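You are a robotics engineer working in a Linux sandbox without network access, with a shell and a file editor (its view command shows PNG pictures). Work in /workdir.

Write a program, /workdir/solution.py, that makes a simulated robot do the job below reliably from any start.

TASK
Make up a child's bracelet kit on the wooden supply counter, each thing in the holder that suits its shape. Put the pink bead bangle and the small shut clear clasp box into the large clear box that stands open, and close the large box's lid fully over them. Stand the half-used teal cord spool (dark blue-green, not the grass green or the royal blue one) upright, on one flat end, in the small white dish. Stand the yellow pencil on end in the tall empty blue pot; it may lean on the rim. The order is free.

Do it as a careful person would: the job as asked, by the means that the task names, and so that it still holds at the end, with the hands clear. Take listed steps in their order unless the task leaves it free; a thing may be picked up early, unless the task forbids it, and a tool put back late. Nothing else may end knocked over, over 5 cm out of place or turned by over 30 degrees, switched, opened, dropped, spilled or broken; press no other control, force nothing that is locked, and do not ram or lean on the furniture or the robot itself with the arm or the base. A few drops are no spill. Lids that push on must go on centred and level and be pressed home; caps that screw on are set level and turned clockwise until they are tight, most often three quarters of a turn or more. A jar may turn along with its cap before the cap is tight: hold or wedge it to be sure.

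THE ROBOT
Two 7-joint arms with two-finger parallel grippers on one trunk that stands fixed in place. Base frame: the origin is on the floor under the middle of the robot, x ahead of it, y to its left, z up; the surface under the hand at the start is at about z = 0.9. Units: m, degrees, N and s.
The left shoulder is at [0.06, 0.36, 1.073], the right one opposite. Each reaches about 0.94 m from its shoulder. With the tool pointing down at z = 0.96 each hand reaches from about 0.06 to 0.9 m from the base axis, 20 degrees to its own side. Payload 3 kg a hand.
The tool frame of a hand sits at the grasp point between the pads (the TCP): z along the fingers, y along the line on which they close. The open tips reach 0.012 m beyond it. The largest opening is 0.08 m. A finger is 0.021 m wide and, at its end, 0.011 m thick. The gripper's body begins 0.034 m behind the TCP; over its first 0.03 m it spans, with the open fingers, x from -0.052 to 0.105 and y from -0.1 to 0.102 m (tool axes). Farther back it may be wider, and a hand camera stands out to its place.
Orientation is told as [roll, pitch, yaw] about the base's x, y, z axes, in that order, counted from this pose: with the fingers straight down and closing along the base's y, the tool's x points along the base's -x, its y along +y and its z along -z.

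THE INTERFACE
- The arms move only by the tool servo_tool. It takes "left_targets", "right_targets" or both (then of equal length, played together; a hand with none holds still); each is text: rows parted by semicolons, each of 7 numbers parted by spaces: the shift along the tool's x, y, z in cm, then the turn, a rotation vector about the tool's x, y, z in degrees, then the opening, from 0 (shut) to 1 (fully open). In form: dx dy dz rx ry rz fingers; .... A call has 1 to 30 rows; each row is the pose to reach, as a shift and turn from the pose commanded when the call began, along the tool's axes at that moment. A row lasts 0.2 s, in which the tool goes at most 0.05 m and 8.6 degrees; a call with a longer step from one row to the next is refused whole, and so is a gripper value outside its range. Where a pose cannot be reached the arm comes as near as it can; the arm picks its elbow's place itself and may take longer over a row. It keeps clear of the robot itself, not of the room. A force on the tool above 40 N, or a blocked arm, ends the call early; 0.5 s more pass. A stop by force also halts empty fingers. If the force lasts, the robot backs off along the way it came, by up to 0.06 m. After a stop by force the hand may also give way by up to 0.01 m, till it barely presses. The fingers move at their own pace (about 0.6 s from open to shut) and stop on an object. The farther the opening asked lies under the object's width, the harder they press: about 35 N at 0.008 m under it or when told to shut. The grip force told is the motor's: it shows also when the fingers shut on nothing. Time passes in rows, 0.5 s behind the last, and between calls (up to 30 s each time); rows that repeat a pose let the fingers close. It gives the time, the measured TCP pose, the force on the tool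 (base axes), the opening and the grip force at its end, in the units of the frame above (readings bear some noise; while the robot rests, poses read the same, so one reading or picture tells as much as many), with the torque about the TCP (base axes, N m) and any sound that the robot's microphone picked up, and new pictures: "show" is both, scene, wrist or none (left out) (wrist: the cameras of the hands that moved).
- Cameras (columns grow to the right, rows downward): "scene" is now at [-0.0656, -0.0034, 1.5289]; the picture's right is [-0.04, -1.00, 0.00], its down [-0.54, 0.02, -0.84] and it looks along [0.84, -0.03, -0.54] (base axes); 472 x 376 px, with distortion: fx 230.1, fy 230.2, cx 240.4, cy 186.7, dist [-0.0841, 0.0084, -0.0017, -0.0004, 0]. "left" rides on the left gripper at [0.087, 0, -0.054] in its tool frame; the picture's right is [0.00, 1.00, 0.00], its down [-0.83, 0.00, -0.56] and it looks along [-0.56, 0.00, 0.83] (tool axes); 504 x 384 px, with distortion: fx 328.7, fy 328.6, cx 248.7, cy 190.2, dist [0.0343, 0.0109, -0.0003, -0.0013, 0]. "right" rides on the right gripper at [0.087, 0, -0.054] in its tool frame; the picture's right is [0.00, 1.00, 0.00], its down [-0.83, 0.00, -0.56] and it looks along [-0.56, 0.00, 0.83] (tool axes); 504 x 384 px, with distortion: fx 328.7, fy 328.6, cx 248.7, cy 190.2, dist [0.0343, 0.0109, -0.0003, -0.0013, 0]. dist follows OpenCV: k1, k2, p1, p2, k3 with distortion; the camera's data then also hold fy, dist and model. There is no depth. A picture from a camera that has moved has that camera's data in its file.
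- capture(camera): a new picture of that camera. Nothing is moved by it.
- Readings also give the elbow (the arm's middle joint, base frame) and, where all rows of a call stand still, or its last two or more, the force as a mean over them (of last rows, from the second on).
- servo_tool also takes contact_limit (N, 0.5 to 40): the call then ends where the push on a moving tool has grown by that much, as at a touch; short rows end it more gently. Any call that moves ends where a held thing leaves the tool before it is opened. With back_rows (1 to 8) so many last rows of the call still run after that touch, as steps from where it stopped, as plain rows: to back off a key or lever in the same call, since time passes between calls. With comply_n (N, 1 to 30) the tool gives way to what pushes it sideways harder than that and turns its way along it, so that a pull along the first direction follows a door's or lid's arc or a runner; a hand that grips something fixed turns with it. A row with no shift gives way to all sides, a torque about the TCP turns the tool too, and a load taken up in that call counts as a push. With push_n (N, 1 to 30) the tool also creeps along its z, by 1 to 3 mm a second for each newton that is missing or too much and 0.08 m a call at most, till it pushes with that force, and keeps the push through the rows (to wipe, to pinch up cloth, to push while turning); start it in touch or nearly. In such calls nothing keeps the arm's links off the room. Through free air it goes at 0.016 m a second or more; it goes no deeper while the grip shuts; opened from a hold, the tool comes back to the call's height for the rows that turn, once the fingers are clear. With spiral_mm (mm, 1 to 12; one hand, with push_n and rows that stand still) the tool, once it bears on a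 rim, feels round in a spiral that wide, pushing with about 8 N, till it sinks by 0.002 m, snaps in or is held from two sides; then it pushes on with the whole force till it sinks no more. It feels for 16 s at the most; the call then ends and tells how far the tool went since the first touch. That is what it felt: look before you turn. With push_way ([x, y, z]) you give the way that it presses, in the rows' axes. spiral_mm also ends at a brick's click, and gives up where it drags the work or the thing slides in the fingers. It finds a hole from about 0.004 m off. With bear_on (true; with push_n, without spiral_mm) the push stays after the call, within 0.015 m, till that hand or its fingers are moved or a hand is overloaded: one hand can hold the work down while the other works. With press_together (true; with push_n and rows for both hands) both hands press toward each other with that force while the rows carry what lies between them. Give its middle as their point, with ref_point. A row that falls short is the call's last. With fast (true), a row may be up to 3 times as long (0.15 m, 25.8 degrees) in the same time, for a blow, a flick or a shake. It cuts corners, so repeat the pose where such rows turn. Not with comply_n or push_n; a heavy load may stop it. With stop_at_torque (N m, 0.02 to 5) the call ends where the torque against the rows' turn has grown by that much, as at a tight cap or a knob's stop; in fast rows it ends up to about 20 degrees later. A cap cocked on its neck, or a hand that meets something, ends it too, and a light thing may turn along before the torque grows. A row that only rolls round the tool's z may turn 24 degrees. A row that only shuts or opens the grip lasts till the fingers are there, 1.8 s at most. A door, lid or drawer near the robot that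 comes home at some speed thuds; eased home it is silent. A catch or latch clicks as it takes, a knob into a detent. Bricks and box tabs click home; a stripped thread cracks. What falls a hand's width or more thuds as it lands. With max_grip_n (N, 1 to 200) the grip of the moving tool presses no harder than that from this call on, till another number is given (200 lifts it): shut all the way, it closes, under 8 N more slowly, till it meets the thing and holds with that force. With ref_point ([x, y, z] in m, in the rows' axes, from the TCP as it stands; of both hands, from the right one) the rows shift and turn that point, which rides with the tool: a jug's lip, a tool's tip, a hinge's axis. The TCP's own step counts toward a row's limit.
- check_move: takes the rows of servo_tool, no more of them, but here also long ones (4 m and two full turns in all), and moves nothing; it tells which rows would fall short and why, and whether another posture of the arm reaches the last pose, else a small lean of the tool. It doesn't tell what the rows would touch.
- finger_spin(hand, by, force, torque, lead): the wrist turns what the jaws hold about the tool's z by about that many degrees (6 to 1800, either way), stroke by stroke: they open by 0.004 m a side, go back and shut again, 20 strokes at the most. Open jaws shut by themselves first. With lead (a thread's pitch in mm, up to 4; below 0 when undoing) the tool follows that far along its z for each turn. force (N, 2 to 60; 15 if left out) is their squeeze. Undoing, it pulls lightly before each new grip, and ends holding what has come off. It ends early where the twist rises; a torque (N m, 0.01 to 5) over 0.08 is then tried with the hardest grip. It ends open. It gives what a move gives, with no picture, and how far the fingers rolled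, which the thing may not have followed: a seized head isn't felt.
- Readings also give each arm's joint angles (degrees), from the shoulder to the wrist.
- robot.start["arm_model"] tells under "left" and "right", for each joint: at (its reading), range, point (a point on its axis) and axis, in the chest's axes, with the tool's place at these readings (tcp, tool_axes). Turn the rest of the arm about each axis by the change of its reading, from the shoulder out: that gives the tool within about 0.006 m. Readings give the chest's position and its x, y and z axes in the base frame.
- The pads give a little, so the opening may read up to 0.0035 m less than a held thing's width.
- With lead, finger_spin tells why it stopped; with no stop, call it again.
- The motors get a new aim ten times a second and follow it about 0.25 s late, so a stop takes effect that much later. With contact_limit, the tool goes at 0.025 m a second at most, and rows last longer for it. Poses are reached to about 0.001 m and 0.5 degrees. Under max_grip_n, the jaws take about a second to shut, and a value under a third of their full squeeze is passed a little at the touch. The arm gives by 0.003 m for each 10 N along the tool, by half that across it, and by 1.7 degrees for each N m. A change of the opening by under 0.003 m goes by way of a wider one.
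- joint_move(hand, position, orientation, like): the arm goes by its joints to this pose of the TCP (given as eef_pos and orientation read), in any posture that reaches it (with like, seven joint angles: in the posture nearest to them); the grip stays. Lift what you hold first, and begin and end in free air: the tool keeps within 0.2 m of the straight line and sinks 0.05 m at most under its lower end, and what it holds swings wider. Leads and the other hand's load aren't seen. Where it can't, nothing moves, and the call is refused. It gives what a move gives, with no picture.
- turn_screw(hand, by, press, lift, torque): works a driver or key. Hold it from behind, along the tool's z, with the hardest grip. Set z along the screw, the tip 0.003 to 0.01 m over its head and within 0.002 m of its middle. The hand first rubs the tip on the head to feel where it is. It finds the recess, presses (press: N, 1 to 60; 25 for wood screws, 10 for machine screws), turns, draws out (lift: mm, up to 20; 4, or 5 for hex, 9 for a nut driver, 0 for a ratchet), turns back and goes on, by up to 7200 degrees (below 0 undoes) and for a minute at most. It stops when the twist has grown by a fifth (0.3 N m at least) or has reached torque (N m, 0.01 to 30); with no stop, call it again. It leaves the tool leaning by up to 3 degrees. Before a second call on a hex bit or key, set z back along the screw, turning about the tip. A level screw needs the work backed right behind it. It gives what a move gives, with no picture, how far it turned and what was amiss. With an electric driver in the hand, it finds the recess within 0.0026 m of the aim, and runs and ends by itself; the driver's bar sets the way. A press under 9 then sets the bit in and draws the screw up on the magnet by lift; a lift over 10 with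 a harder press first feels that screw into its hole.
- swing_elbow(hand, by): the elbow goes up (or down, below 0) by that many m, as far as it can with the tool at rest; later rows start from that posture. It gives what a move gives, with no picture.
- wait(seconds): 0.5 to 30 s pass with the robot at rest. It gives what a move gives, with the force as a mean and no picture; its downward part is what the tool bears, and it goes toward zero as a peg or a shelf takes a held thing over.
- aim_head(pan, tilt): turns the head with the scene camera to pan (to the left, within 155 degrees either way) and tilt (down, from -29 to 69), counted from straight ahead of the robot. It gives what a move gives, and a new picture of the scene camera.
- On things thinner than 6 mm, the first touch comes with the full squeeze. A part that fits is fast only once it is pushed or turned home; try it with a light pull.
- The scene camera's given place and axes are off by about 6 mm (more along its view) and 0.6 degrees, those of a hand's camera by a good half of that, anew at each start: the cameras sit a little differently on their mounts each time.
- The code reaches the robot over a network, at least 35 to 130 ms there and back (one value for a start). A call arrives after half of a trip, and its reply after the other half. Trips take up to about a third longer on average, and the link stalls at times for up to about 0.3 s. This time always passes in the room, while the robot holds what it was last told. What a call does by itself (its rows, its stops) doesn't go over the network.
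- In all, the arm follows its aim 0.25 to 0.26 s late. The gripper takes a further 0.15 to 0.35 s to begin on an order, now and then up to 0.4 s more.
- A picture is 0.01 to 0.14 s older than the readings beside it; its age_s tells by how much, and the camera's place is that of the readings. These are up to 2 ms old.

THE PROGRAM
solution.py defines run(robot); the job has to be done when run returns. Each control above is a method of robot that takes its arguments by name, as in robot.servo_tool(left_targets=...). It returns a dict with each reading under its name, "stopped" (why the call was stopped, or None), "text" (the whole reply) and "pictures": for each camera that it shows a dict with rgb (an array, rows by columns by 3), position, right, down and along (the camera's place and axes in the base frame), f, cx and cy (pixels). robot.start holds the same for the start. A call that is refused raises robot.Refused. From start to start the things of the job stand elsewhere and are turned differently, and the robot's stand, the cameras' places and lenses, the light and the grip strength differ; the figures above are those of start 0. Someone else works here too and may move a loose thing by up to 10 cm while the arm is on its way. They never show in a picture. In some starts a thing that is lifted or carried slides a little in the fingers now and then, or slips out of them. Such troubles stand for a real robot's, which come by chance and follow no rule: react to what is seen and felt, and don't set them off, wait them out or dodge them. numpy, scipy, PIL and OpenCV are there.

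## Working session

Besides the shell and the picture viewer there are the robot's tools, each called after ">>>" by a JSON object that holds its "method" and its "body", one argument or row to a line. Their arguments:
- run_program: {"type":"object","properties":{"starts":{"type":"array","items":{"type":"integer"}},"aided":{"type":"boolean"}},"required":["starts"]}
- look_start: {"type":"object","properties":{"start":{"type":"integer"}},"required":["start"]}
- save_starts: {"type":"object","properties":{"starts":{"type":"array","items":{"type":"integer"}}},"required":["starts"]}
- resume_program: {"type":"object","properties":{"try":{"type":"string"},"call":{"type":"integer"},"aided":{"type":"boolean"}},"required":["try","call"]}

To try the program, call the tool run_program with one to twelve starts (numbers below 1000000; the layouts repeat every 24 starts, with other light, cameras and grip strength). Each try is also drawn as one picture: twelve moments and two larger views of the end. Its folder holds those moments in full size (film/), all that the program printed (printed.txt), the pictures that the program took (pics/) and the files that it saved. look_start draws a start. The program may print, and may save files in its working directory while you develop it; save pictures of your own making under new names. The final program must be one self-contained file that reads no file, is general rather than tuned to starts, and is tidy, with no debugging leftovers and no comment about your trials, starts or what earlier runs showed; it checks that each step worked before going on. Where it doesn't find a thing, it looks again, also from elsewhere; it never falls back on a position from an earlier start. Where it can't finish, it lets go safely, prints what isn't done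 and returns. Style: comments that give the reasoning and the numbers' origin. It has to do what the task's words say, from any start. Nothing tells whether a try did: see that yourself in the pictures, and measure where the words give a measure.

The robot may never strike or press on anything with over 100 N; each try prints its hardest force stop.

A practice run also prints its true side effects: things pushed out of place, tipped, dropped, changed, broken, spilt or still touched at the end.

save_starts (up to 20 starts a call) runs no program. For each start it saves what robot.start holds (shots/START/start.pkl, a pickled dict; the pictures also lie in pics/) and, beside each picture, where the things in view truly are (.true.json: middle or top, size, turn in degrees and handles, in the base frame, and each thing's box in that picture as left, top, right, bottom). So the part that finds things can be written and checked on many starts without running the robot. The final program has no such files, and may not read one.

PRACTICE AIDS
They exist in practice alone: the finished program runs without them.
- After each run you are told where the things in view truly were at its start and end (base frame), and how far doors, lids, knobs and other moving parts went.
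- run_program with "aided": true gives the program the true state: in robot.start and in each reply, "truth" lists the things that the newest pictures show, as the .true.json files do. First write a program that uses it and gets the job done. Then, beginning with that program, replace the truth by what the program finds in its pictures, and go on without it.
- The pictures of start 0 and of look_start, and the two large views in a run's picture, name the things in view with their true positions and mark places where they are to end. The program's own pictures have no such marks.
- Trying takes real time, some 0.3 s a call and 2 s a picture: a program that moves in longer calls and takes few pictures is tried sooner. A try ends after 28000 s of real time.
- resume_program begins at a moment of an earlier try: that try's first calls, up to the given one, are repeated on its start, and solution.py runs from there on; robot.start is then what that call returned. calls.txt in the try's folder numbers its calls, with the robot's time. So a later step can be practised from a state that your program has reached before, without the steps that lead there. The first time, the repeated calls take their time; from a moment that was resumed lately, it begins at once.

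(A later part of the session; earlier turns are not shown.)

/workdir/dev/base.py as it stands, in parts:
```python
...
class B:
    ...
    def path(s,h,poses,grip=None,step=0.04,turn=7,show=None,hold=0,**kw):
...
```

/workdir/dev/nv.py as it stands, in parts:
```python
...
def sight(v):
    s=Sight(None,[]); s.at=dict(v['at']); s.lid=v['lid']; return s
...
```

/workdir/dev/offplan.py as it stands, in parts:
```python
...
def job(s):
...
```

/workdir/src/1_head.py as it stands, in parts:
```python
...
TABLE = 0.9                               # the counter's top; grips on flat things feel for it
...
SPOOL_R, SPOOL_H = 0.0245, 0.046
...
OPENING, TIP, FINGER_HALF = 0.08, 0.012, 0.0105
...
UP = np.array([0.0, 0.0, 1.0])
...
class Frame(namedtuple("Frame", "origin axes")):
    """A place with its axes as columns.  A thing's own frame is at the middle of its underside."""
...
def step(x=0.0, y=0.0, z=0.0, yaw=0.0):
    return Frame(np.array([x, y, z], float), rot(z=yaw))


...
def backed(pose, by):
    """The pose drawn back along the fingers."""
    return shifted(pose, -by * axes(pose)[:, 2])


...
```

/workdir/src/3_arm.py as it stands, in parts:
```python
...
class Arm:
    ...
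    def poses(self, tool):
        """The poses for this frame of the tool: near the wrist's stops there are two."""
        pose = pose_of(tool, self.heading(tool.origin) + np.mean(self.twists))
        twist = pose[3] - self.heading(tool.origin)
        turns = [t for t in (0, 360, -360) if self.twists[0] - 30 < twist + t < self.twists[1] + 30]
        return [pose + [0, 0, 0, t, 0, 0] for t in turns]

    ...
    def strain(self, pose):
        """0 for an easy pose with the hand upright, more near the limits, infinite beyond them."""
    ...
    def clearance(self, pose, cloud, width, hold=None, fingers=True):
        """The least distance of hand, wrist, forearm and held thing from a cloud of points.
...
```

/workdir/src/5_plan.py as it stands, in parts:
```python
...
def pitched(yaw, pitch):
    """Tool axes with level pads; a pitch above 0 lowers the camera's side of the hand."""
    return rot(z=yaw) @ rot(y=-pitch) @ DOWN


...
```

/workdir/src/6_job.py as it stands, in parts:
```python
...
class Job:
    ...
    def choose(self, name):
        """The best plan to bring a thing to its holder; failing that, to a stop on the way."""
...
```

View /workdir/runs/044_start5011/film.png

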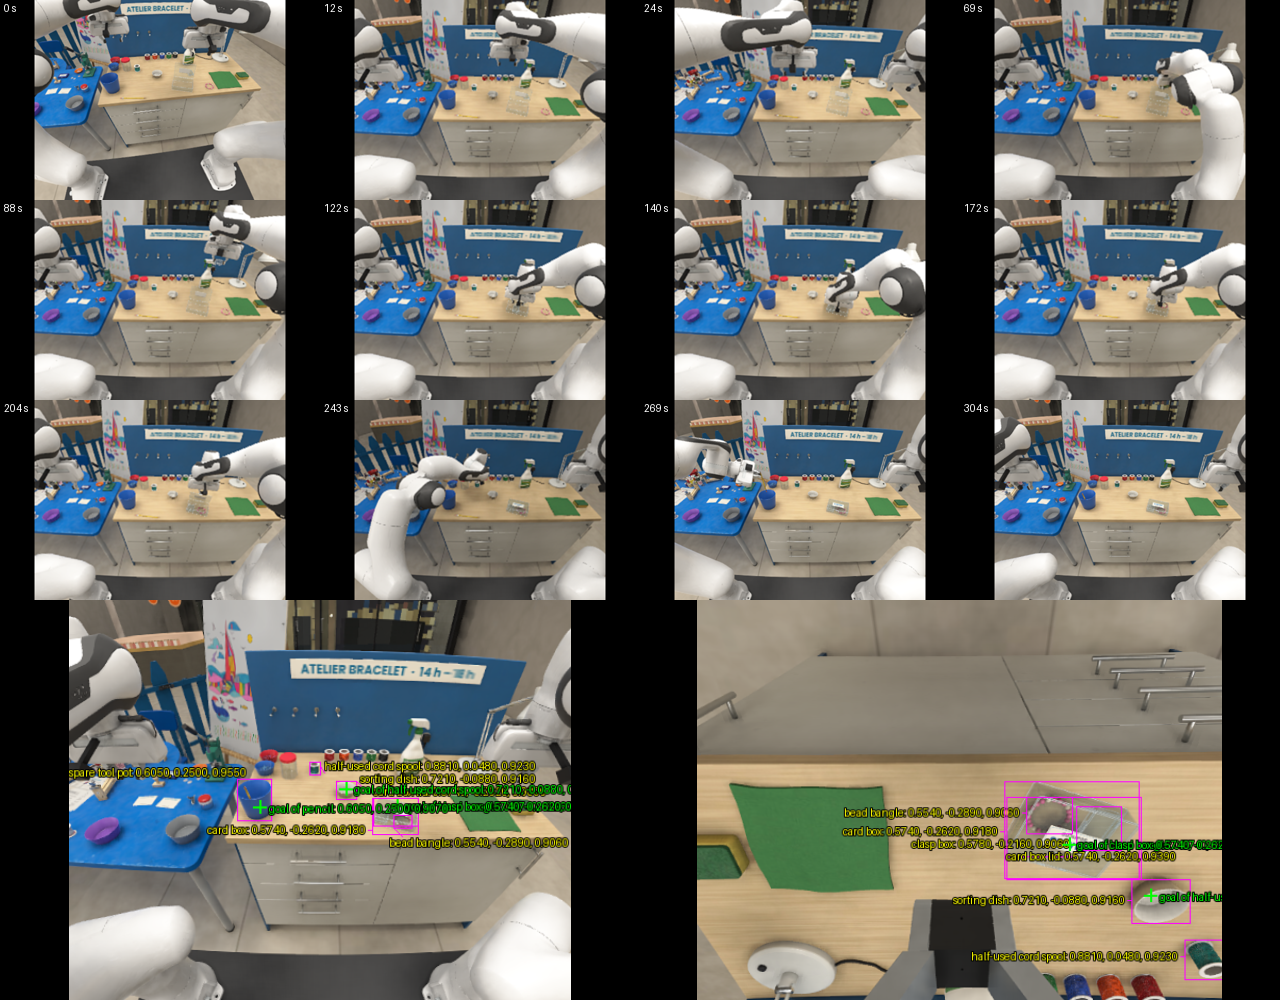

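View /workdir/runs/044_start5004/film.png

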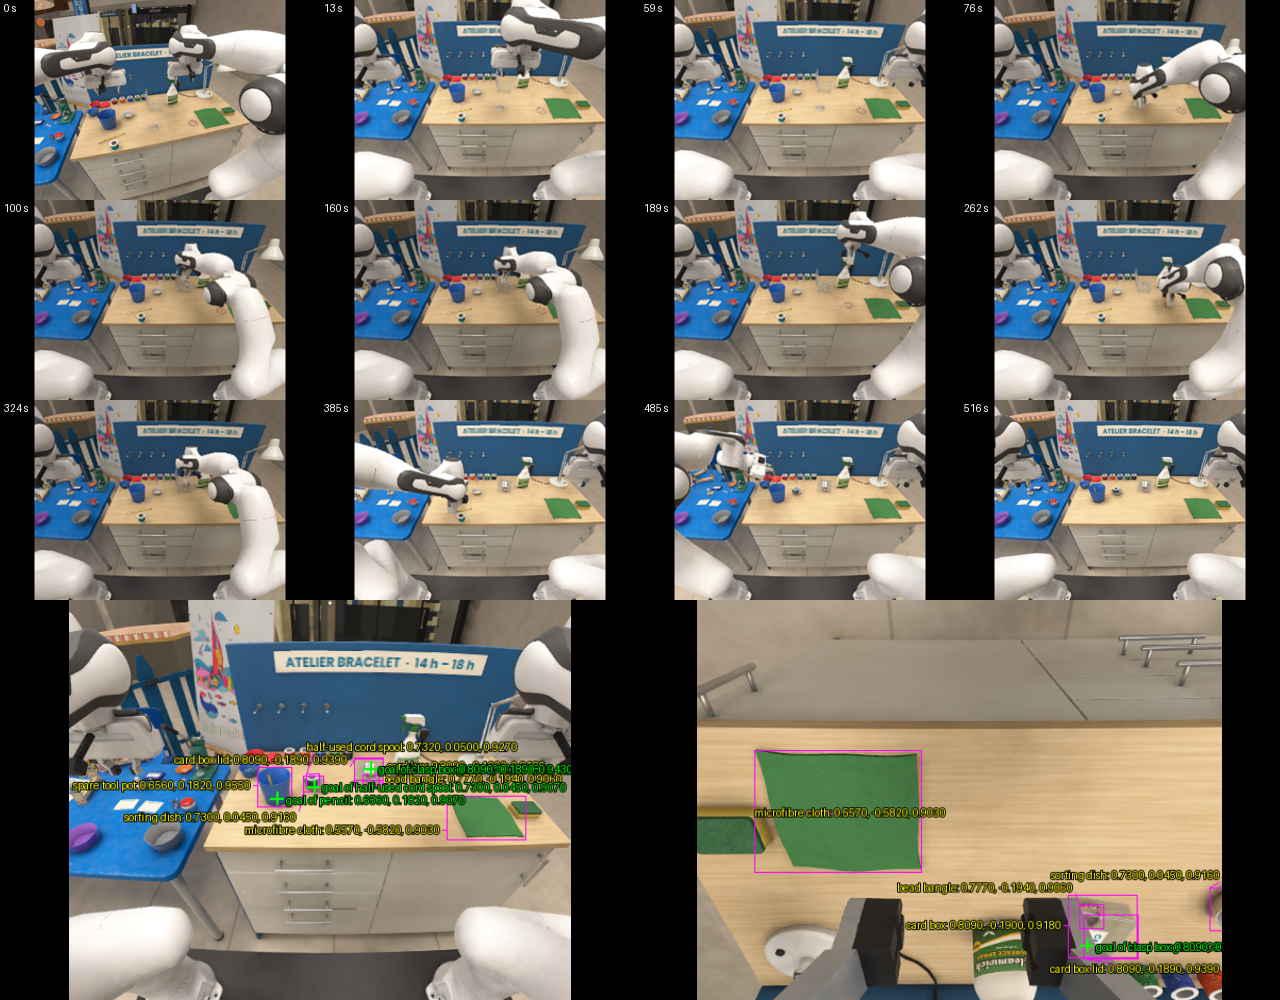

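```bash
cd /workdir && sed -n 70,125p runs/044_start5011/calls.txt | tr '\n' ';'; echo; ls runs/044_start5011/pics | tr '\n' ' '; cat src/3_arm.py
```

```text
70 183.1 s servo_tool;71 184.8 s servo_tool;72 186.9 s servo_tool;73 186.9 s capture;74 189.8 s check_move;75 192.8 s servo_tool;76 192.9 s capture;77 198.5 s servo_tool;78 203.5 s servo_tool;79 208.5 s servo_tool;80 213.5 s servo_tool;81 214.9 s servo_tool;82 215.0 s check_move;83 216.4 s servo_tool;84 216.6 s check_move;85 217.8 s servo_tool;86 217.9 s capture;87 222.3 s servo_tool;88 222.4 s check_move;89 227.0 s servo_tool;90 227.1 s capture;91 229.0 s servo_tool;92 229.1 s capture;93 233.5 s servo_tool;94 233.6 s capture;95 243.4 s check_move;96 248.3 s servo_tool;97 248.4 s capture;98 250.2 s servo_tool;99 250.3 s capture;100 251.6 s servo_tool;101 255.8 s servo_tool;102 256.6 s servo_tool;103 260.4 s servo_tool;104 261.8 s servo_tool;105 262.6 s check_move;106 265.6 s servo_tool;107 268.6 s servo_tool;108 268.7 s capture;109 269.9 s check_move;110 270.9 s servo_tool;111 277.3 s servo_tool;112 282.8 s servo_tool;113 282.9 s capture;114 283.9 s servo_tool;115 285.9 s servo_tool;116 287.7 s servo_tool;117 288.0 s check_move;118 290.8 s servo_tool;119 290.9 s capture;120 291.8 s check_move;121 294.4 s servo_tool;122 294.5 s capture;123 303.6 s servo_tool;
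000_left.json 000_left.png 000_right.json 000_right.png 000_scene.json 000_scene.png 001_scene.json 001_scene.png 005_right.json 005_right.png 007_right.json 007_right.png 010_right.json 010_right.png 012_right.json 012_right.png 016_left.json 016_left.png 018_left.json 018_left.png 021_left.json 021_left.png 023_scene.json 023_scene.png 029_right.json 029_right.png 031_right.json 031_right.png 045_right.json 045_right.png 054_right.json 054_right.png 059_right.json 059_right.png 066_right.json 066_right.png 070_right.json 070_right.png 072_right.json 072_right.png 082_right.json 082_right.png 091_right.json 091_right.png 095_right.json 095_right.png 107_right.json 107_right.png 112_left.json 112_left.png 114_left.json 114_left.png 116_left.json 116_left.png 120_left.json 120_left.png 122_left.json 122_left.png 132_scene.json 132_scene.png 137_scene.json 137_scene.png 143_left.json 143_left.png 146_left.json 146_left.png 

# ------------------------------------------------------------------------------ the arm

# What a hand holds: the thing's own frame in the tool's frame, and its width between the pads.
Hold = namedtuple("Hold", "name frame width")


def hand_boxes(width):
    """The hand as boxes (low corner, high corner) in the tool's frame, the fingers first.

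    Measured on side views: a finger is 12 mm thick over its pad and 26 mm at its root.
    """
    tip, root = width / 2 + 0.012, width / 2 + 0.026
    return np.array([[[-0.0105, -tip, -0.010], [0.0105, tip, TIP]],
                     [[-0.012, -root, -0.034], [0.012, root, -0.014]],
                     [[-0.024, -0.104, -0.125], [0.024, 0.104, -0.034]],     # body
                     [[-0.053, -0.020, -0.085], [0.0, 0.020, -0.042]],       # block on its back
                     [[0.0, -0.016, -0.100], [0.112, 0.016, -0.042]],        # camera and stalk
                     [[-0.040, -0.095, -0.160], [0.040, 0.095, -0.112]]])    # wrist's buttons


class Arm:
    """One arm: a rough model to rank poses by, and the calls that move it."""

    def __init__(self, robot, side):
        self.robot, self.side = robot, side
        model = robot.start["arm_model"][side]
        joints, tcp = np.array(model["point"]), np.array(model["tcp"])
        along = np.array(model["tool_axes"])[2]
        self.shoulder = joints[0] + robot.start["chest position"]
        self.upper = np.linalg.norm(joints[3] - joints[0])
        self.fore = np.linalg.norm(joints[5] - joints[3])
        self.length = (tcp - joints[5]) @ along
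        self.offset = np.linalg.norm(tcp - joints[5] - self.length * along)
        # The last joint's range, as the hand's yaw counted from the arm's own heading.
        self.twists = sorted(-np.sign(np.dot(model["axis"][6], along)) * np.array(model["range"][6]))
        self.home = np.array([0.34, np.copysign(0.42, self.shoulder[1]), TABLE + 0.35, 0, 0, 0])
        self.reading = robot.start
        self.aim = self.measured(0.0)            # the commanded pose, which rows count from
        self.opening = self.width
        self.hold = None
        self.trail = []                          # the way by which it last came

    # ---- model

    def heading(self, point):
        return np.degrees(np.arctan2(point[1] - self.shoulder[1], point[0] - self.shoulder[0]))

    def poses(self, tool):
        """The poses for this frame of the tool: near the wrist's stops there are two."""
        pose = pose_of(tool, self.heading(tool.origin) + np.mean(self.twists))
        twist = pose[3] - self.heading(tool.origin)
        turns = [t for t in (0, 360, -360) if self.twists[0] - 30 < twist + t < self.twists[1] + 30]
        return [pose + [0, 0, 0, t, 0, 0] for t in turns]

    def skeleton(self, pose):
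        """With the elbow up: the wrist's two joints, the elbow, the forearm's axis, spare reach."""
        z = axes(pose)[:, 2]
        head = pose[:3] - self.length * z
        forearm = unit(head - self.shoulder)
        for _ in range(2):
            wrist = head - self.offset * unit(forearm - (forearm @ z) * z)
            span = np.linalg.norm(wrist - self.shoulder)
            out = (wrist - self.shoulder) / span
            up = unit(UP - out[2] * out)
            a = (span ** 2 + self.upper ** 2 - self.fore ** 2) / (2 * span)
            elbow = self.shoulder + a * out + np.sqrt(max(self.upper ** 2 - a * a, 0)) * up
            # The elbow sits off the forearm's axis, which so points 12 degrees lower.
            chord = unit(wrist - elbow)
            forearm = unit(chord - 0.21 * unit(up - (up @ chord) * chord))
        return head, wrist, elbow, forearm, self.upper + self.fore - span

    def strain(self, pose):
        """0 for an easy pose with the hand upright, more near the limits, infinite beyond them."""
        head, wrist, _, forearm, spare = self.skeleton(pose)
        tool, out = axes(pose), head - wrist
        twist = np.degrees(np.arctan2(-out @ tool[:, 1], -out @ tool[:, 0]))
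        rough = pose[3] - self.heading(pose)
        twist = rough + wrap(twist - rough)
        over = max(self.twists[0] - twist, twist - self.twists[1])
        bend = np.degrees(np.arccos(np.clip(forearm @ tool[:, 2], -1, 1)))
        # A swing of the elbow makes up for some 25 degrees beyond the last joint's stop;
        # a wrist that is nearly straight would have to flip.
        if not 0.003 < spare < 0.45 or over > 25 or bend < 15:
            return np.inf
        return (2 * max(0, 1 - spare / 0.04) ** 2 + max(0, over + 15) / 15 + max(0, 40 - bend) / 25
                + np.hypot(*pose[4:]) / 60)

    def bars(self, pose):
        """The links as round bars; the forearm carries its wrist by a blade on its inner side."""
        head, wrist, elbow, forearm, _ = self.skeleton(pose)
        z = axes(pose)[:, 2]
        side = np.copysign(0.075, -self.shoulder[1]) * unit(np.cross(forearm, z))
        return [(pose[:3] - 0.15 * z, pose[:3] - 0.25 * z, 0.048), (head, wrist, 0.056), (wrist, elbow, 0.06),
                (wrist + side, wrist + side - 0.2 * forearm, 0.05)]

    def clearance(self, pose, cloud, width, hold=None, fingers=True):
        """The least distance of hand, wrist, forearm and held thing from a cloud of points.

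        The counter counts too, for all but the fingers, which have to touch it.
        """
        tool, boxes = frame_of(pose), hand_boxes(width)
        middle, half = boxes.mean(1), (boxes[:, 1] - boxes[:, 0]) / 2
        heights = pose[2] + middle @ tool.axes[2] - half @ np.abs(tool.axes[2]) - TABLE
        least = heights[2:].min() if heights[0] > -0.002 else heights[0]
        if hold:
            least = min(least, (tool @ hold.frame).place(hull(hold.name))[:, 2].min() - TABLE)
        local = tool.local(cloud)
        local = local[np.einsum("ij,ij->i", local, local) < 0.25 ** 2]
        if len(local):
            first = 0 if fingers else 2
            gaps = np.maximum(np.abs(local[:, None] - middle[first:]) - half[first:], 0)
            least = min(least, np.sqrt(np.einsum("ijk,ijk->ij", gaps, gaps).min()))
            if hold:
                offsets = np.abs(hold.frame.local(local) - HALF[hold.name] * UP)
                if hold.name in ROUND:
                    offsets[:, 0], offsets[:, 1] = np.hypot(offsets[:, 0], offsets[:, 1]), 0
                gaps = np.maximum(offsets - HALF[hold.name], 0)
                least = min(least, np.sqrt(np.einsum("ij,ij->i", gaps, gaps).min()))
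        bars = self.bars(pose)
        tall = cloud[cloud[:, 2] > min(bars[0][0][2], bars[1][1][2]) - 0.11]
        for a, b, radius in bars:
            least = min(least, min(a[2], b[2]) - radius - TABLE)
            if len(tall):
                d = tall - a
                d = d - np.clip(d @ (b - a) / ((b - a) @ (b - a)), 0, 1)[:, None] * (b - a)
                least = min(least, np.sqrt(np.einsum("ij,ij->i", d, d).min()) - radius)
        return least

    def fingers(self):
        """The bodies that the hand's own camera cannot see through."""
        half = self.width / 2
        tip = corners((-0.0105, half - 0.002, -0.012), (0.007, half + 0.015, TIP))
        stem = np.vstack([corners((-0.0105, half + 0.008, -0.012), (0.007, half + 0.017, 0)),
                          corners((-0.012, half + 0.012, -0.04), (0.009, half + 0.03, -0.034))])
        return [self.tool.place(body * [1, side, 1]) for body in (tip, stem) for side in (1, -1)]

    def bodies(self):
        """The bodies that the head's camera cannot see through."""
        ball = corners((-0.8,) * 3, (0.8,) * 3)
        return ([self.tool.place(corners(*box)) for box in hand_boxes(self.width)]
                + [np.vstack([a + radius * ball, b + radius * ball]) for a, b, radius in self.bars(self.aim)])

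    # ---- readings and moves

    @property
    def width(self):
        return self.reading[self.side + "_grip_width"]

    @property
    def tool(self):
        turn = Rotation.from_euler("xyz", self.reading[self.side + "_orientation"], degrees=True)
        return Frame(np.array(self.reading[self.side + "_eef_pos"]), turn.as_matrix() @ DOWN)

    def measured(self, near_yaw):
        return pose_of(self.tool, near_yaw)

    def rows(self, poses):
        """The targets' text for these poses, counted from the commanded one."""
        start, turn, rows = frame_of(self.aim), np.zeros(3), []
        for pose in poses:
            # Past half a turn the vector has to grow on, not flip to the short way round.
            short = rotvec(start.axes.T @ axes(pose))
            turn = min(short, short - 360 * unit(short), key=lambda v, last=turn: np.linalg.norm(v - last))
            rows.append([*(100 * start.local(pose[:3])), *turn, np.clip(self.opening / OPENING, 0, 1)])
        return {self.side + "_targets": "; ".join(" ".join(f"{v:.3f}" for v in row) for row in rows)}

    def reaches(self, poses):
        """Whether the robot's own check lets the arm run through these poses."""
        rows = [p for a, b in zip([self.aim] + poses, poses) for p in blend(a, b, 0.5, 45)]
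        if len(rows) > 30:
            rows = [rows[i] for i in np.linspace(0, len(rows) - 1, 30).round().astype(int)]
        try:
            return "every row is in reach" in self.robot.check_move(**self.rows(rows))["text"]
        except self.robot.Refused:
            return False

    def move(self, poses, opening=None, stride=0.03, rest=1, **options):
        """Runs through the poses; tells whether it got to the last one.

        The arm follows 0.25 s late, so each pose is given twice, lest the corner be cut.
        """
        if opening is not None:
            self.opening = opening
        rows = []
        for a, b in zip([self.aim] + poses, poses):
            rows += blend(a, b, stride, 7.5) + [b]
        rows = rows[:-1] + rows[-1:] * rest
        # 22 rows stay under half a turn; a touch is best felt for in one call of up to 30.
        calls = int(np.ceil(len(rows) / (30 if "contact_limit" in options else 22)))
        for part in np.array_split(np.array(rows), calls):
            self.reading = self.robot.servo_tool(**self.rows(part), **options)
            if self.reading["stopped"] or "out of reach" in self.reading["text"]:
                nearest = min([self.aim, *part], key=lambda pose: apart(self.measured(pose[3]), pose))
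                self.aim = self.measured(nearest[3])
                return False
            # Readings scatter by 1 mm round the commanded pose: going half the way to
            # them keeps our count of it from drifting, without taking on their noise.
            self.aim = (part[-1] + self.measured(part[-1][3])) / 2
        return True

    def follow(self, way, opening=None):
        """Runs along a planned way, more gently with a load."""
        self.trail = [self.aim] + way[:-1]
        return self.move(way, opening, 0.025 if self.hold else 0.035)

    def feel(self, pose, force=3.0):
        """Creeps toward a pose; tells whether it met something on the way.

        The knock at a touch grows with the speed: it goes as slowly as one call allows.
        """
        stride = np.clip(np.linalg.norm(pose[:3] - self.aim[:3]) / 29, 0.0015, 0.003)
        self.move([pose], stride=stride, rest=0, contact_limit=force)
        return bool(self.reading["stopped"])

    def grip(self, force):
        """Shuts in place; under a force limit the jaws need up to 1.4 s."""
        self.move([self.aim], 0.0, rest=7, max_grip_n=force)

    def set_fingers(self, opening):
        """Brings the empty fingers to an opening in place, and waits till they are there."""
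        for _ in range(3):
            self.move([self.aim], opening, rest=3, max_grip_n=200)
            if abs(self.width - opening) < 0.003:
                break
```

```bash
cd /workdir && ls runs/044_start5004/pics | grep png | tr '\n' ' '; python3 - <<'E'
import cv2, numpy as np, glob
a=[cv2.imread(f'runs/044_start5011/pics/{n}_left.png') for n in (112,114,116)]
fs=sorted(glob.glob('runs/044_start5004/pics/*right.png'))
print(fs[-6:])
b=[cv2.imread(f) for f in (fs[-4],fs[-2],fs[-1])]
cv2.imwrite('dev/g.png',np.vstack([np.hstack(a),np.hstack(b)]))
E
cat dev/rep.py; cat src/4_sight.py
```

```text
000_left.png 000_right.png 000_scene.png 001_scene.png 004_right.png 007_right.png 009_right.png 012_right.png 015_left.png 018_left.png 020_left.png 023_scene.png 027_right.png 030_right.png 041_right.png 050_right.png 058_right.png 065_right.png 070_right.png 073_right.png 086_right.png 091_right.png 097_right.png 101_right.png 103_right.png 116_right.png 120_right.png 122_right.png 131_right.png 139_right.png 144_right.png 155_right.png 160_left.png 162_left.png 169_left.png 178_left.png 181_left.png 183_left.png 189_right.png 191_right.png 196_right.png 201_left.png 203_left.png 213_scene.png 218_scene.png 224_left.png 227_left.png ['runs/044_start5004/pics/139_right.png', 'runs/044_start5004/pics/144_right.png', 'runs/044_start5004/pics/155_right.png', 'runs/044_start5004/pics/189_right.png', 'runs/044_start5004/pics/191_right.png', 'runs/044_start5004/pics/196_right.png']
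# rebuild a Job from a saved view
import sys; sys.path.insert(0,'/workdir/dev')
from offplan import *
import nv
def jobat(run,n):
    v=nv.get(run,n); s=int(v['id'].split(':')[0])%24
    j=job(s)
    for k,f in v['at'].items(): j.at[k]=Frame(*f)
    j.sight.lid=v['lid']
    for a in j.arms:
        a.aim=v['arms'][a.side]['aim'].copy(); h=v['arms'][a.side]['hold']; a.hold=h and Hold(h[0],Frame(*h[1]),h[2])
        a.reading=dict(a.reading); a.reading[a.side+'_grip_width']=v['arms'][a.side]['width']
    return j


# ----------------------------------------------------------------- where the things are

Shot = namedtuple("Shot", "picture side tool fingers load")
LANDMARKS = ("jar", "bottle", "lamp")     # tall things that are only to be kept clear of


def is_plain(found, least=0.8, shown=0.5):
    """Whether a fit is the thing itself: other things and bare wood match by 0.7 at most."""
    return found.match >= least and found.shown > shown


def around(frame, reach):
    """The corners of a square of the counter round a place."""
    return np.clip(frame.origin[:2], *COUNTER + [[reach], [-reach]]) + [[-reach], [reach]]


class Sight:
    """Takes the pictures, and keeps where each thing was last seen."""

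    def __init__(self, robot, arms):
        self.robot, self.arms = robot, arms
        self.at = {}                      # each thing's frame
        self.unsure = set()               # those that are no longer where they were seen
        self.lid = None                   # how far the large box is open
        self.mounts = {arm.side: [] for arm in arms}
        self.head_shift = np.zeros(3)
        self.wood = np.zeros(ground(COUNTER).shape[:2], bool)

    # ---- pictures

    def shoot(self, arm):
        """A picture from a hand's camera, with all that blocks its view."""
        picture = self.robot.capture(camera=arm.side)["pictures"][arm.side]
        tool, mounts = arm.tool, self.mounts[arm.side]
        # A hand's camera sits some mm off its given place; its own fingertips show by how much.
        if len(mounts) < 5 and (arm.width > OPENING - 0.001 or not mounts):
            tips = fit([View(picture)], FINGERTIPS, tool, [0.013, 0.013, 0.013, 0, 0, 0])
            mounts.append(tips.frame.local(tool.origin))
        # The bangle and the pencil hide next to nothing.
        bulky = arm.hold and arm.hold.name in ("clasp", "spool")
        load = [(tool @ arm.hold.frame).place(hull(arm.hold.name))] if bulky else []
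        return Shot(picture, arm.side, tool, arm.fingers(), load)

    def view(self, shot):
        return View(shot.picture, shot.fingers + shot.load, shot.tool.axes @ np.median(self.mounts[shot.side], 0))

    def head_view(self):
        picture = self.robot.capture(camera="scene")["pictures"]["scene"]
        return View(picture, [body for arm in self.arms for body in arm.bodies()], self.head_shift)

    # ---- what is where

    def knows(self, name):
        return name in self.at and name not in self.unsure

    def is_in(self, name):
        """Whether a thing is in its holder as asked, by where the two were last seen."""
        if not (self.knows(name) and HOLDER[name] in self.at):
            return False
        inside = self.at[HOLDER[name]].inverse @ self.at[name]
        points = inside.place(hull(name))
        foot = points[points[:, 2].argmin()]
        if name == "spool":
            return inside.tilt < 10 and np.hypot(*inside.origin[:2]) < 0.018
        if name == "pencil":
            return abs(inside.axes[2, 0]) > 0.6 and np.hypot(*foot[:2]) < POT_FOOT_R + 0.01
        # Sight is good to 3 mm from close by, and to twice that from afar.
        within = np.abs([points.mean(0)[:2], foot[:2]]) < BOX_INNER + [[-0.005], [0.007]]
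        return within.all() and foot[2] < BOX[2] - 0.008

    def sticks_out(self, name):
        """Whether a thing in the large box leans on its wall and stands over the rim."""
        return HOLDER[name] == "box" and self.at[name].place(hull(name))[:, 2].max() > TABLE + BOX[2] + 0.002

    def covered(self, x, y, radius):
        """The share of a round patch that is not the counter's bare wood."""
        return 1 - self.wood[np.linalg.norm(ground(COUNTER) - [x, y, TABLE], axis=2) < radius].mean()

    def note(self, name, frame):
        """Takes down a thing's place; what it holds has gone along with it."""
        for content in HOLDER:
            if HOLDER[content] == name and self.is_in(content):
                self.at[content] = frame @ self.at[name].inverse @ self.at[content]
        self.at[name] = frame
        self.unsure.discard(name)

    # ---- finding

    def chart(self, shots):
        """Finds all things in pictures of the whole counter."""
        views, head = [self.view(shot) for shot in shots], self.head_view()
        value, seen = sum(view.sample(Part("wood", ground(COUNTER)), 0, 1) for view in views)
        self.wood = value > 0.4 * seen
        for name in LANDMARKS:
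            # Keeping clear of a wrong place does less harm than knowing of none.
            if name not in self.at:
                self.at[name] = search(views + [head], SHAPES[name], COUNTER, YAWS.get(name, [0]))[0].frame
        for name in ("box", "dish", "pot", *HOLDER):
            # What is in its holder was seen there from closer by than a survey gets.
            if not (name in HOLDER and self.is_in(name)):
                self.find(views, name, COUNTER)
        # What the things to be carried hide will be bare once they have gone.
        for name in filter(self.knows, HOLDER):
            offsets = np.abs(self.at[name].local(ground(COUNTER)))[..., :2]
            self.wood |= (offsets < HALF[name][:2] + HALF[name][2] + 0.015).all(2)
        # The head's camera is the rougher one: it is set right on the pot, which it has to watch.
        if self.knows("pot"):
            found = fit([head], SHAPES["pot"], self.at["pot"], [0.03, 0.03, 0, 0, 0, 0])
            if is_plain(found, 0.7):
                self.head_shift = self.head_shift + self.at["pot"].origin - found.frame.origin

    def find(self, views, name, area):
        """Looks for a thing anywhere in an area; tells whether it was found.

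        Failing that on the whole counter, the best of the doubtful fits is taken down as a place
        to keep clear of and to look at closely.
        """
        doubtful = []
        for found, least in self.guesses(views, name, area):
            if is_plain(found, least, shown=0.7):
                self.note(name, self.hinged(views, found.frame) if name == "box" else found.frame)
                return True
            doubtful.append((found.match * found.shown - least, found.frame))
        self.unsure.add(name)
        if area is COUNTER:
            lack, frame = max(doubtful, key=lambda pair: pair[0])
            if name not in self.at or (name in HOLDER and lack > -0.2):
                self.at[name] = self.hinged(views, frame) if name == "box" else frame
        return False

    def track(self, views, name):
        """Renews a thing's place from views of where it was; tells whether they show it."""
        last, shape, reach = self.at[name], SHAPES[name], [0.02, 0.02, 0, 0, 0, 12 * (name in YAWS)]
        if name == "box":
            shape = shape + moved(LID, hinge(self.lid))
        elif name == "spool" and last.tilt > 10:
            # The shape shows the end that faces the camera.  On its side, the spool's x is upright.
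            last = last @ OTHER_END if last.local(views[-1].eye)[2] < SPOOL_H / 2 else last
            shape, reach = TIPPED, [0, 0.012, 0.012, 12, 0, 0]
        found = self.lying(views, last) if name == "pencil" else fit(views, shape, last, reach)
        # Someone else may have moved it by up to 10 cm.  A pencil that was let go may stand or
        # lie, and a box that was only suspected may have its lid on either side.
        if not is_plain(found) or (name in ("pencil", "box") and name in self.unsure):
            return self.find(views, name, around(last, 0.13))
        self.note(name, found.frame)
        return True

    def watch_pot(self, view):
        """Renews the pot's place from the head's view; tells whether it is known.

        Where an arm hides the pot, its last place has to do.  That also stands where the two
        agree within the 12 mm by which this camera may err: the hands' cameras are the finer ones.
        """
        last = self.at["pot"]
        there = rate([view], SHAPES["pot"], last)[1] < 0.6 or self.track([view], "pot")
        if self.at["pot"].is_near(last, 0.012, 1):
            self.at["pot"] = last
        return there

    def guesses(self, views, name, area):
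        """Yields fits of a thing, each with the match that it needs: the freer a fit, the more."""
        if name == "pencil" and "pot" in self.at:
            # It takes two views that agree: from one side it might be lying behind the pot.
            # Those that have it end on tell nothing.
            telling = [view for view in views if is_plain(self.standing([view]), shown=0.7)]
            if len(telling) > 1:
                yield self.standing(telling), 0.8
            if telling and len(views) == 1:
                return
        fits = search(views, SHAPES[name], area, YAWS.get(name, [0]))
        yield from ((self.lying(views, found.frame) if name == "pencil" else found, 0.8) for found in fits)
        if name == "spool":
            yield self.tipped(views, area), 0.93
        elif name in HOLDER:
            # It may lean on something, by up to the height of the large box.
            reach = [0.025, 0.025, 0.018, 40, 40, 20 * (name in YAWS)]
            for found in fits[:2]:
                found = fit(views, SHAPES[name], found.frame @ step(z=0.018), reach)
                # Depth is told poorly: what seems sunk into the counter is so much nearer.
                sunk = max(TABLE - found.frame.place(hull(name))[:, 2].min(), 0)
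                back = views[-1].eye - found.frame.origin
                yield found._replace(frame=step(*back * sunk / back[2]) @ found.frame), 0.95

    def tipped(self, views, area):
        """The best fit of the spool as it lies on its side, or leans on the dish's rim by about 50 degrees."""
        cord = search(views, CORD, area, [0])[0].frame.place(0.035 * UP)
        in_dish = "dish" in self.at and np.hypot(*(cord - self.at["dish"].origin)[:2]) < DISH_R

        def seated(middle, turn):
            """One camera does not tell the depth, but the spool has to touch what it lies on."""
            height = TABLE + DISH_FLOOR * in_dish - ((hull("spool") - SPOOL_H / 2 * UP) @ turn[2]).min()
            back = views[-1].eye - middle
            return Frame(middle + back * (height - middle[2]) / back[2], turn) @ step(z=-SPOOL_H / 2)

        # A flange hides some of the cord, and the dish's rim can pass for one: so each direction
        # gets a try of its own, from all round the cord that shows.
        middles, fits = [cord, *circle(0.008, 0, 6) + cord, *circle(0.016, 0, 10) + cord], []
        for yaw, tilt in itertools.product(range(0, 360, 45), (90, 50)[:1 + in_dish]):
            frames = [seated(middle, rot(z=yaw + turn) @ rot(y=tilt)) for middle in middles for turn in (-15, 0, 15)]
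            frame = best_of(views, TIPPED, frames, 0.003)[1].frame
            for _ in range(2):
                found = fit(views, TIPPED, frame, [0.005, 0.008, 0.005, 15, 6 * (tilt < 90), 0])
                frame = seated(found.frame.place(SPOOL_H / 2 * UP), found.frame.axes)
            fits.append(found._replace(frame=frame))
        return max(fits, key=lambda found: found.match * found.shown)

    def lying(self, views, frame):
        """The best fit of the pencil on or near the line of a frame.

        Its barrel looks the same all along, so its place lengthwise is told by where the yellow
        ends; that part is 138 mm long and 6 mm off its middle.  What is not in view counts
        neither way, and it takes 1 cm of yellow in the wrong place to tell that it has moved.
        """
        shifts = 0.002 * np.arange(-110, 111)
        points = [[(x + 0.006, y, 0.005) for y in (-0.002, 0, 0.002)] for x in shifts]
        # A barrel that overlaps only in part gives a skew line, so both are found by turns.
        for _ in range(4):
            frame = fit(views, BARREL, frame, [0, 0.02, 0, 0, 0, 12]).frame
            yellow, seen = sum(view.sample(Part("yellow", frame.place(points)), 0, 1).max(-1) for view in views)
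            gains = np.convolve(yellow - 0.5 * seen, np.ones(69), "same") - 2.5 * (shifts != 0) - 10 * np.abs(shifts)
            frame = frame @ step(x=shifts[gains.argmax()])
            if not shifts[gains.argmax()]:
                break
        same, turned = (fit(views, SHAPES["pencil"], frame @ end, [0.004, 0.005, 0, 0, 0, 4])
                        for end in (step(), step(x=0.012, yaw=180)))
        # A glint can pass for its ferrule: a change of ends has to fit clearly better.
        return turned if turned.match > same.match + 0.025 else same

    def standing(self, views):
        """The best fit of the pencil with its foot in the pot and its shaft on the rim."""
        pot, frames = fit(views, SHAPES["pot"], self.at["pot"], [0.015, 0.015, 0, 0, 0, 0]).frame, []
        feet = np.vstack([circle(0.024, 0.004, 8), circle(0.042, 0.004, 16)])
        for foot, rim in itertools.product(feet, circle(POT_R - 0.006, POT_H, 48)):
            x, y, z = rim - foot
            turn = rot(z=np.degrees(np.arctan2(y, x))) @ rot(y=-np.degrees(np.arctan2(z, np.hypot(x, y))))
            frames.append(pot @ Frame(foot, turn))
        found = fit(views, SHAFT, best_of(views, SHAFT, frames, 0.003)[1].frame, [0, 0.005, 0.005, 0, 3, 3])
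        return found._replace(frame=found.frame @ step(x=PENCIL_L / 2, z=-PENCIL_D / 2))

    def hinged(self, views, box):
        """The large box's frame turned so that the hinge is on its +y side."""
        both = [box, box @ step(yaw=180)]
        if self.lid is not None and self.lid < 90:
            return min(both, key=lambda frame: abs(wrap(frame.yaw - self.at["box"].yaw)))
        # Only beyond upright does the lid stand open by itself.
        options = list(itertools.product(both, range(92, 132, 2)))
        box, self.lid = options[best_of(views, LID, [frame @ hinge(angle) for frame, angle in options], 0.003)[0]]
        return box

    def read_lid(self, views):
        """Renews the lid's angle; tells whether the views show the lid.

        The box's own rim and contents can pass for a shut lid, and one open angle for another
        in line with it: so an open lid is not taken for shut, and is first sought where it was.
        """
        angles = range(0 if self.lid < FALLS else FALLS, 172, 2)
        near = [angle for angle in angles if self.lid < FALLS or abs(angle - self.lid) <= 12]
        for tried in (near, angles):
            k, found = best_of(views, LID, [self.at["box"] @ hinge(angle) for angle in tried], 0.003)
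            if is_plain(found):
                self.lid = tried[k]
                return True
        return False

    def read_hold(self, arm, view):
        """Renews how the held thing sits: between the pads it can slide and turn."""
        hold, tool = arm.hold, arm.tool
        shape, error = moved(HELD[hold.name], hold.frame), 0.008 if hold.name == "pencil" else 0.002
        firm = fit([view], shape, tool, [error, error, error, 2, 2, 2])
        slid = fit([view], shape, tool, [0.012, error, 0.012, 4, 32, 4])
        # One camera tells depth poorly, so a slide is only believed where it fits clearly better.
        if is_plain(slid) and slid.match > firm.match + 0.06:
            shift = tool.inverse @ slid.frame
            if hold.name == "pencil":
                shift = shift._replace(origin=np.zeros(3))      # that much is the head camera's own error
            arm.hold = hold._replace(frame=shift @ hold.frame)
```

View /workdir/dev/g.png

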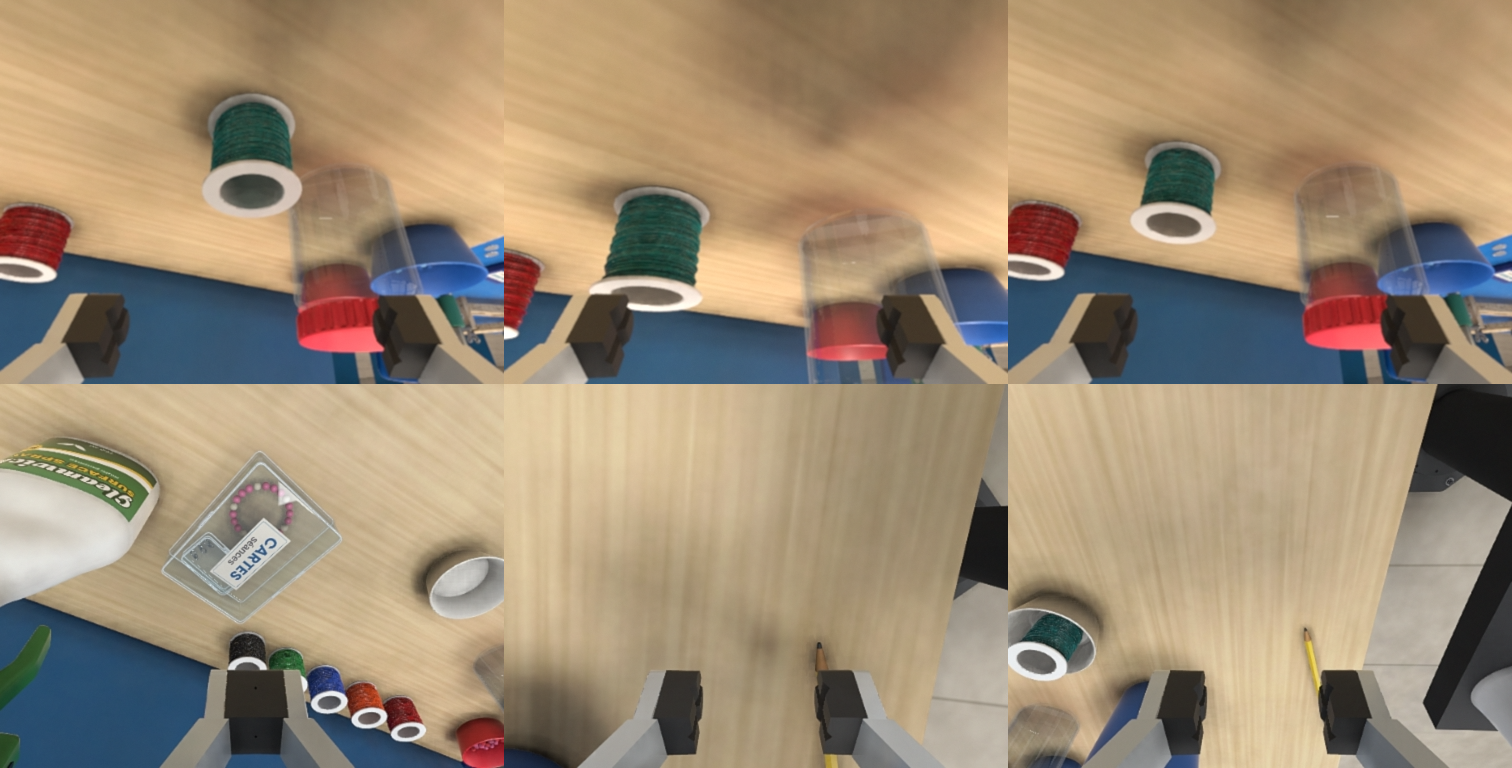

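```bash
cd /workdir && ls dev; cat dev/offplan.py; cat dev/build.sh
```

```text
__pycache__
a.pkl
a.txt
aided_sight.py
b.pkl
b.txt
base.py
build.sh
cal.pkl
cam.py
camoff.pkl
data.py
ed.py
g.png
grid.py
lay.py
lg.sh
m0.png
m1.png
mont.py
nv.py
offplan.py
patch.py
rep.py
show.py
t.py
t1.py
t10.py
t11.py
t12.py
t12s.py
t13.py
t14.py
t15.py
t16.py
t2.py
t3.py
t4.py
t5.py
t6.py
t7.py
t8.py
t9.py
tab.py
u1.py
u2.py
vis.py
import sys,pickle,json,time,numpy as np,os
sys.path.insert(0,'/workdir/dev')
exec(''.join(open('/workdir/src/'+f).read() for f in sorted(os.listdir('/workdir/src')) if f[0] in '123456'))
np.set_printoptions(precision=2,suppress=True,linewidth=200)
TN={'box':'card box','clasp':'clasp box','bangle':'bead bangle','spool':'half-used cord spool','dish':'sorting dish','pencil':'pencil','pot':'spare tool pot'}
OFF={0:(0,0),1:(.05,0),2:(0,-.05),3:(.05,0),4:(0,0),5:(.05,.05),6:(.1,0),7:(0,0),8:(.05,0),9:(.1,0),10:(.05,0),11:(.1,0),12:(0,0),13:(.05,0),14:(.05,0),15:(.05,-.05),16:(.1,0),17:(0,.05),18:(.05,.05),19:(.05,-.05),20:(0,.05),21:(.05,0),22:(0,0),23:(.05,-.05)}
class R: pass
Arm.reaches=lambda s,p:True
Job.use=lambda s,a:None
def job(s):
    r=R(); r.start=pickle.load(open(f'/workdir/shots/{s}/start.pkl','rb')); th={}
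    for c in ['scene','left','right']:
        for t in json.load(open(f'/workdir/shots/{s}/pics/000_{c}.true.json'))['things']: th[t['name']]=t
    j=Job(r); off=np.array(OFF[s])
    for n,t in TN.items(): j.at[n]=step(*th[t]['centre'][:2],TABLE,th[t]['yaw'] if n in YAWS else 0)
    j.at['bottle']=step(*(off+[.82,-.34]),TABLE,10); j.at['jar']=step(*(off+[0.8,0.21]),TABLE); j.at['lamp']=step(*(off+[0.89,-0.71]),TABLE)
    j.sight.lid=100; g=ground(COUNTER)[...,:2]-off
    j.sight.wood=(g[...,0]>.41)&(g[...,1]>-.47)&(g[...,1]<.36)
    for a in j.arms: a.aim=a.home.copy()
    return j
def sim(j):
    out=''; t=time.time()
    if j.planner.lid_is_in_the_way():
        o,way=j.first(j.planner.swings(WIDE)); out+=' WIDE %s'%('%s%.1f'%(o.arm.side[0],o.cost) if o else 'NONE')
        if o: j.sight.lid=WIDE
    out+=' t=%.0f'%(time.time()-t)
    for n in ('clasp','shove','bangle','lid','spool','pencil'):
        t=time.time()
        if n in('shove','lid'):
            if not j.sight.is_in('clasp'): continue
            o,way=j.first(j.planner.shoves() if n=='shove' else j.planner.swings(10))
            out+=' | %s %s'%(n,'%s%.1f'%(o.arm.side[0],o.cost) if o else 'NONE')
            if n=='lid': j.sight.lid=0
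            elif o: j.at['clasp']=step(*(o.poses[2]-o.poses[1])[:3]*(1-.008/np.linalg.norm((o.poses[2]-o.poses[1])[:3])))@j.at['clasp']
        else:
            out+=' | '+n
            for k in range(3):
                p=j.choose(n)
                if not p: out+=' NOPLAN'; break
                a=p.arm; a.hold=p.grip.hold; a.aim=shifted(p.pose,.035*UP); a.reading=dict(a.reading); a.reading[a.side+'_grip_width']=a.hold.width
                o,way=j.first(j.planner.carries(a,p.aside))
                if not o: out+=' NOCARRY'; a.hold=None; a.aim=a.home.copy(); break
                out+=' %s%s%s%.1f h%.0f'%(a.side[0],'A'*p.aside,'',o.cost,100*(max(q[2] for q in way)-TABLE))
                f=frame_of(o.poses[1])@a.hold.frame
                j.at[n]=f if n=='pencil' else step(*f.place(HALF[n][2]*UP)[:2],TABLE+.002*(not p.aside),f.yaw*(n in YAWS)); a.hold=None; a.aim=o.poses[0]
                if not p.aside: break
                a.aim=a.home.copy()
            if not j.sight.is_in(n): out+=' NOTIN'
            if n!='clasp':
                for a in j.arms: a.aim=a.home.copy()
        if time.time()-t>5: out+=' t=%.0f'%(time.time()-t)
    return out
if __name__=='__main__':
  for s in map(int,sys.argv[1:]): print(s,sim(job(s)),flush=True)
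cd /workdir
cat src/[1-6]*.py > solution.py
if [ "$1" = dev ]; then cat dev/patch.py >> solution.py; echo "ONLY='$2'; FAULT='$3'" >> solution.py; fi
python3 -c "import ast;ast.parse(open('solution.py').read())"
```

```bash
cd /workdir && cat > /tmp/m1.py <<'E'
import sys; sys.path.insert(0,'/workdir/dev')
from offplan import *
j=job(19); j.sight.lid=0
j.at['spool']=step(.881,.048,TABLE)
t=time.time(); print(j.choose('spool'),time.time()-t)
cloud=j.planner.cloud(['spool'])
# scan of tool orientations
res=[]
for arm in j.arms:
  for pitch in range(-70,71,6):
    for h in (0.002,0.012):
      best=(-1,)
      for yaw in range(0,360,10):
        tool=Frame(j.at['spool'].origin+(SPOOL_H-h)*UP,pitched(yaw,pitch))
        for pose in arm.poses(tool):
            s=max(arm.strain(pose),arm.strain(backed(pose,.045)))
            if np.isfinite(s):
                c=min(arm.clearance(pose,cloud,OPENING),arm.clearance(backed(pose,.045),cloud,OPENING))
                best=max(best,(round(c,4),round(s,2),yaw))
      if best[0]>-1 and h<.01: print(arm.side,pitch,h,best)
E
OMP_NUM_THREADS=1 python3 /tmp/m1.py
```

```text
None 1.9874355792999268
right -52 0.002 (np.float64(0.0), np.float64(3.07), 190)
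right -46 0.002 (np.float64(0.0191), np.float64(4.2), 220)
right 44 0.002 (np.float64(-0.0036), np.float64(2.79), 10)
right 50 0.002 (np.float64(-0.0148), np.float64(2.94), 50)
left -70 0.002 (np.float64(0.0086), np.float64(2.13), 210)
left -64 0.002 (np.float64(0.0129), np.float64(2.09), 210)
left -58 0.002 (np.float64(0.0105), np.float64(2.09), 210)
left -52 0.002 (np.float64(0.0077), np.float64(2.16), 210)
left -46 0.002 (np.float64(0.0041), np.float64(2.35), 210)
left -40 0.002 (np.float64(0.0), np.float64(3.78), 140)
left -34 0.002 (np.float64(0.0), np.float64(3.64), 130)
left -28 0.002 (np.float64(0.0), np.float64(3.84), 130)
left 26 0.002 (np.float64(0.0025), np.float64(1.88), 320)
left 32 0.002 (np.float64(0.0), np.float64(2.23), 300)
left 38 0.002 (np.float64(0.0), np.float64(1.77), 20)
left 44 0.002 (np.float64(-0.0036), np.float64(2.44), 30)
left 50 0.002 (np.float64(-0.0148), np.float64(2.21), 30)
left 56 0.002 (np.float64(-0.0254), np.float64(2.79), 0)
left 62 0.002 (np.float64(-0.0352), np.float64(4.41), 0)
left 68 0.002 (np.float64(-0.0441), np.float64(3.46), 10)
```

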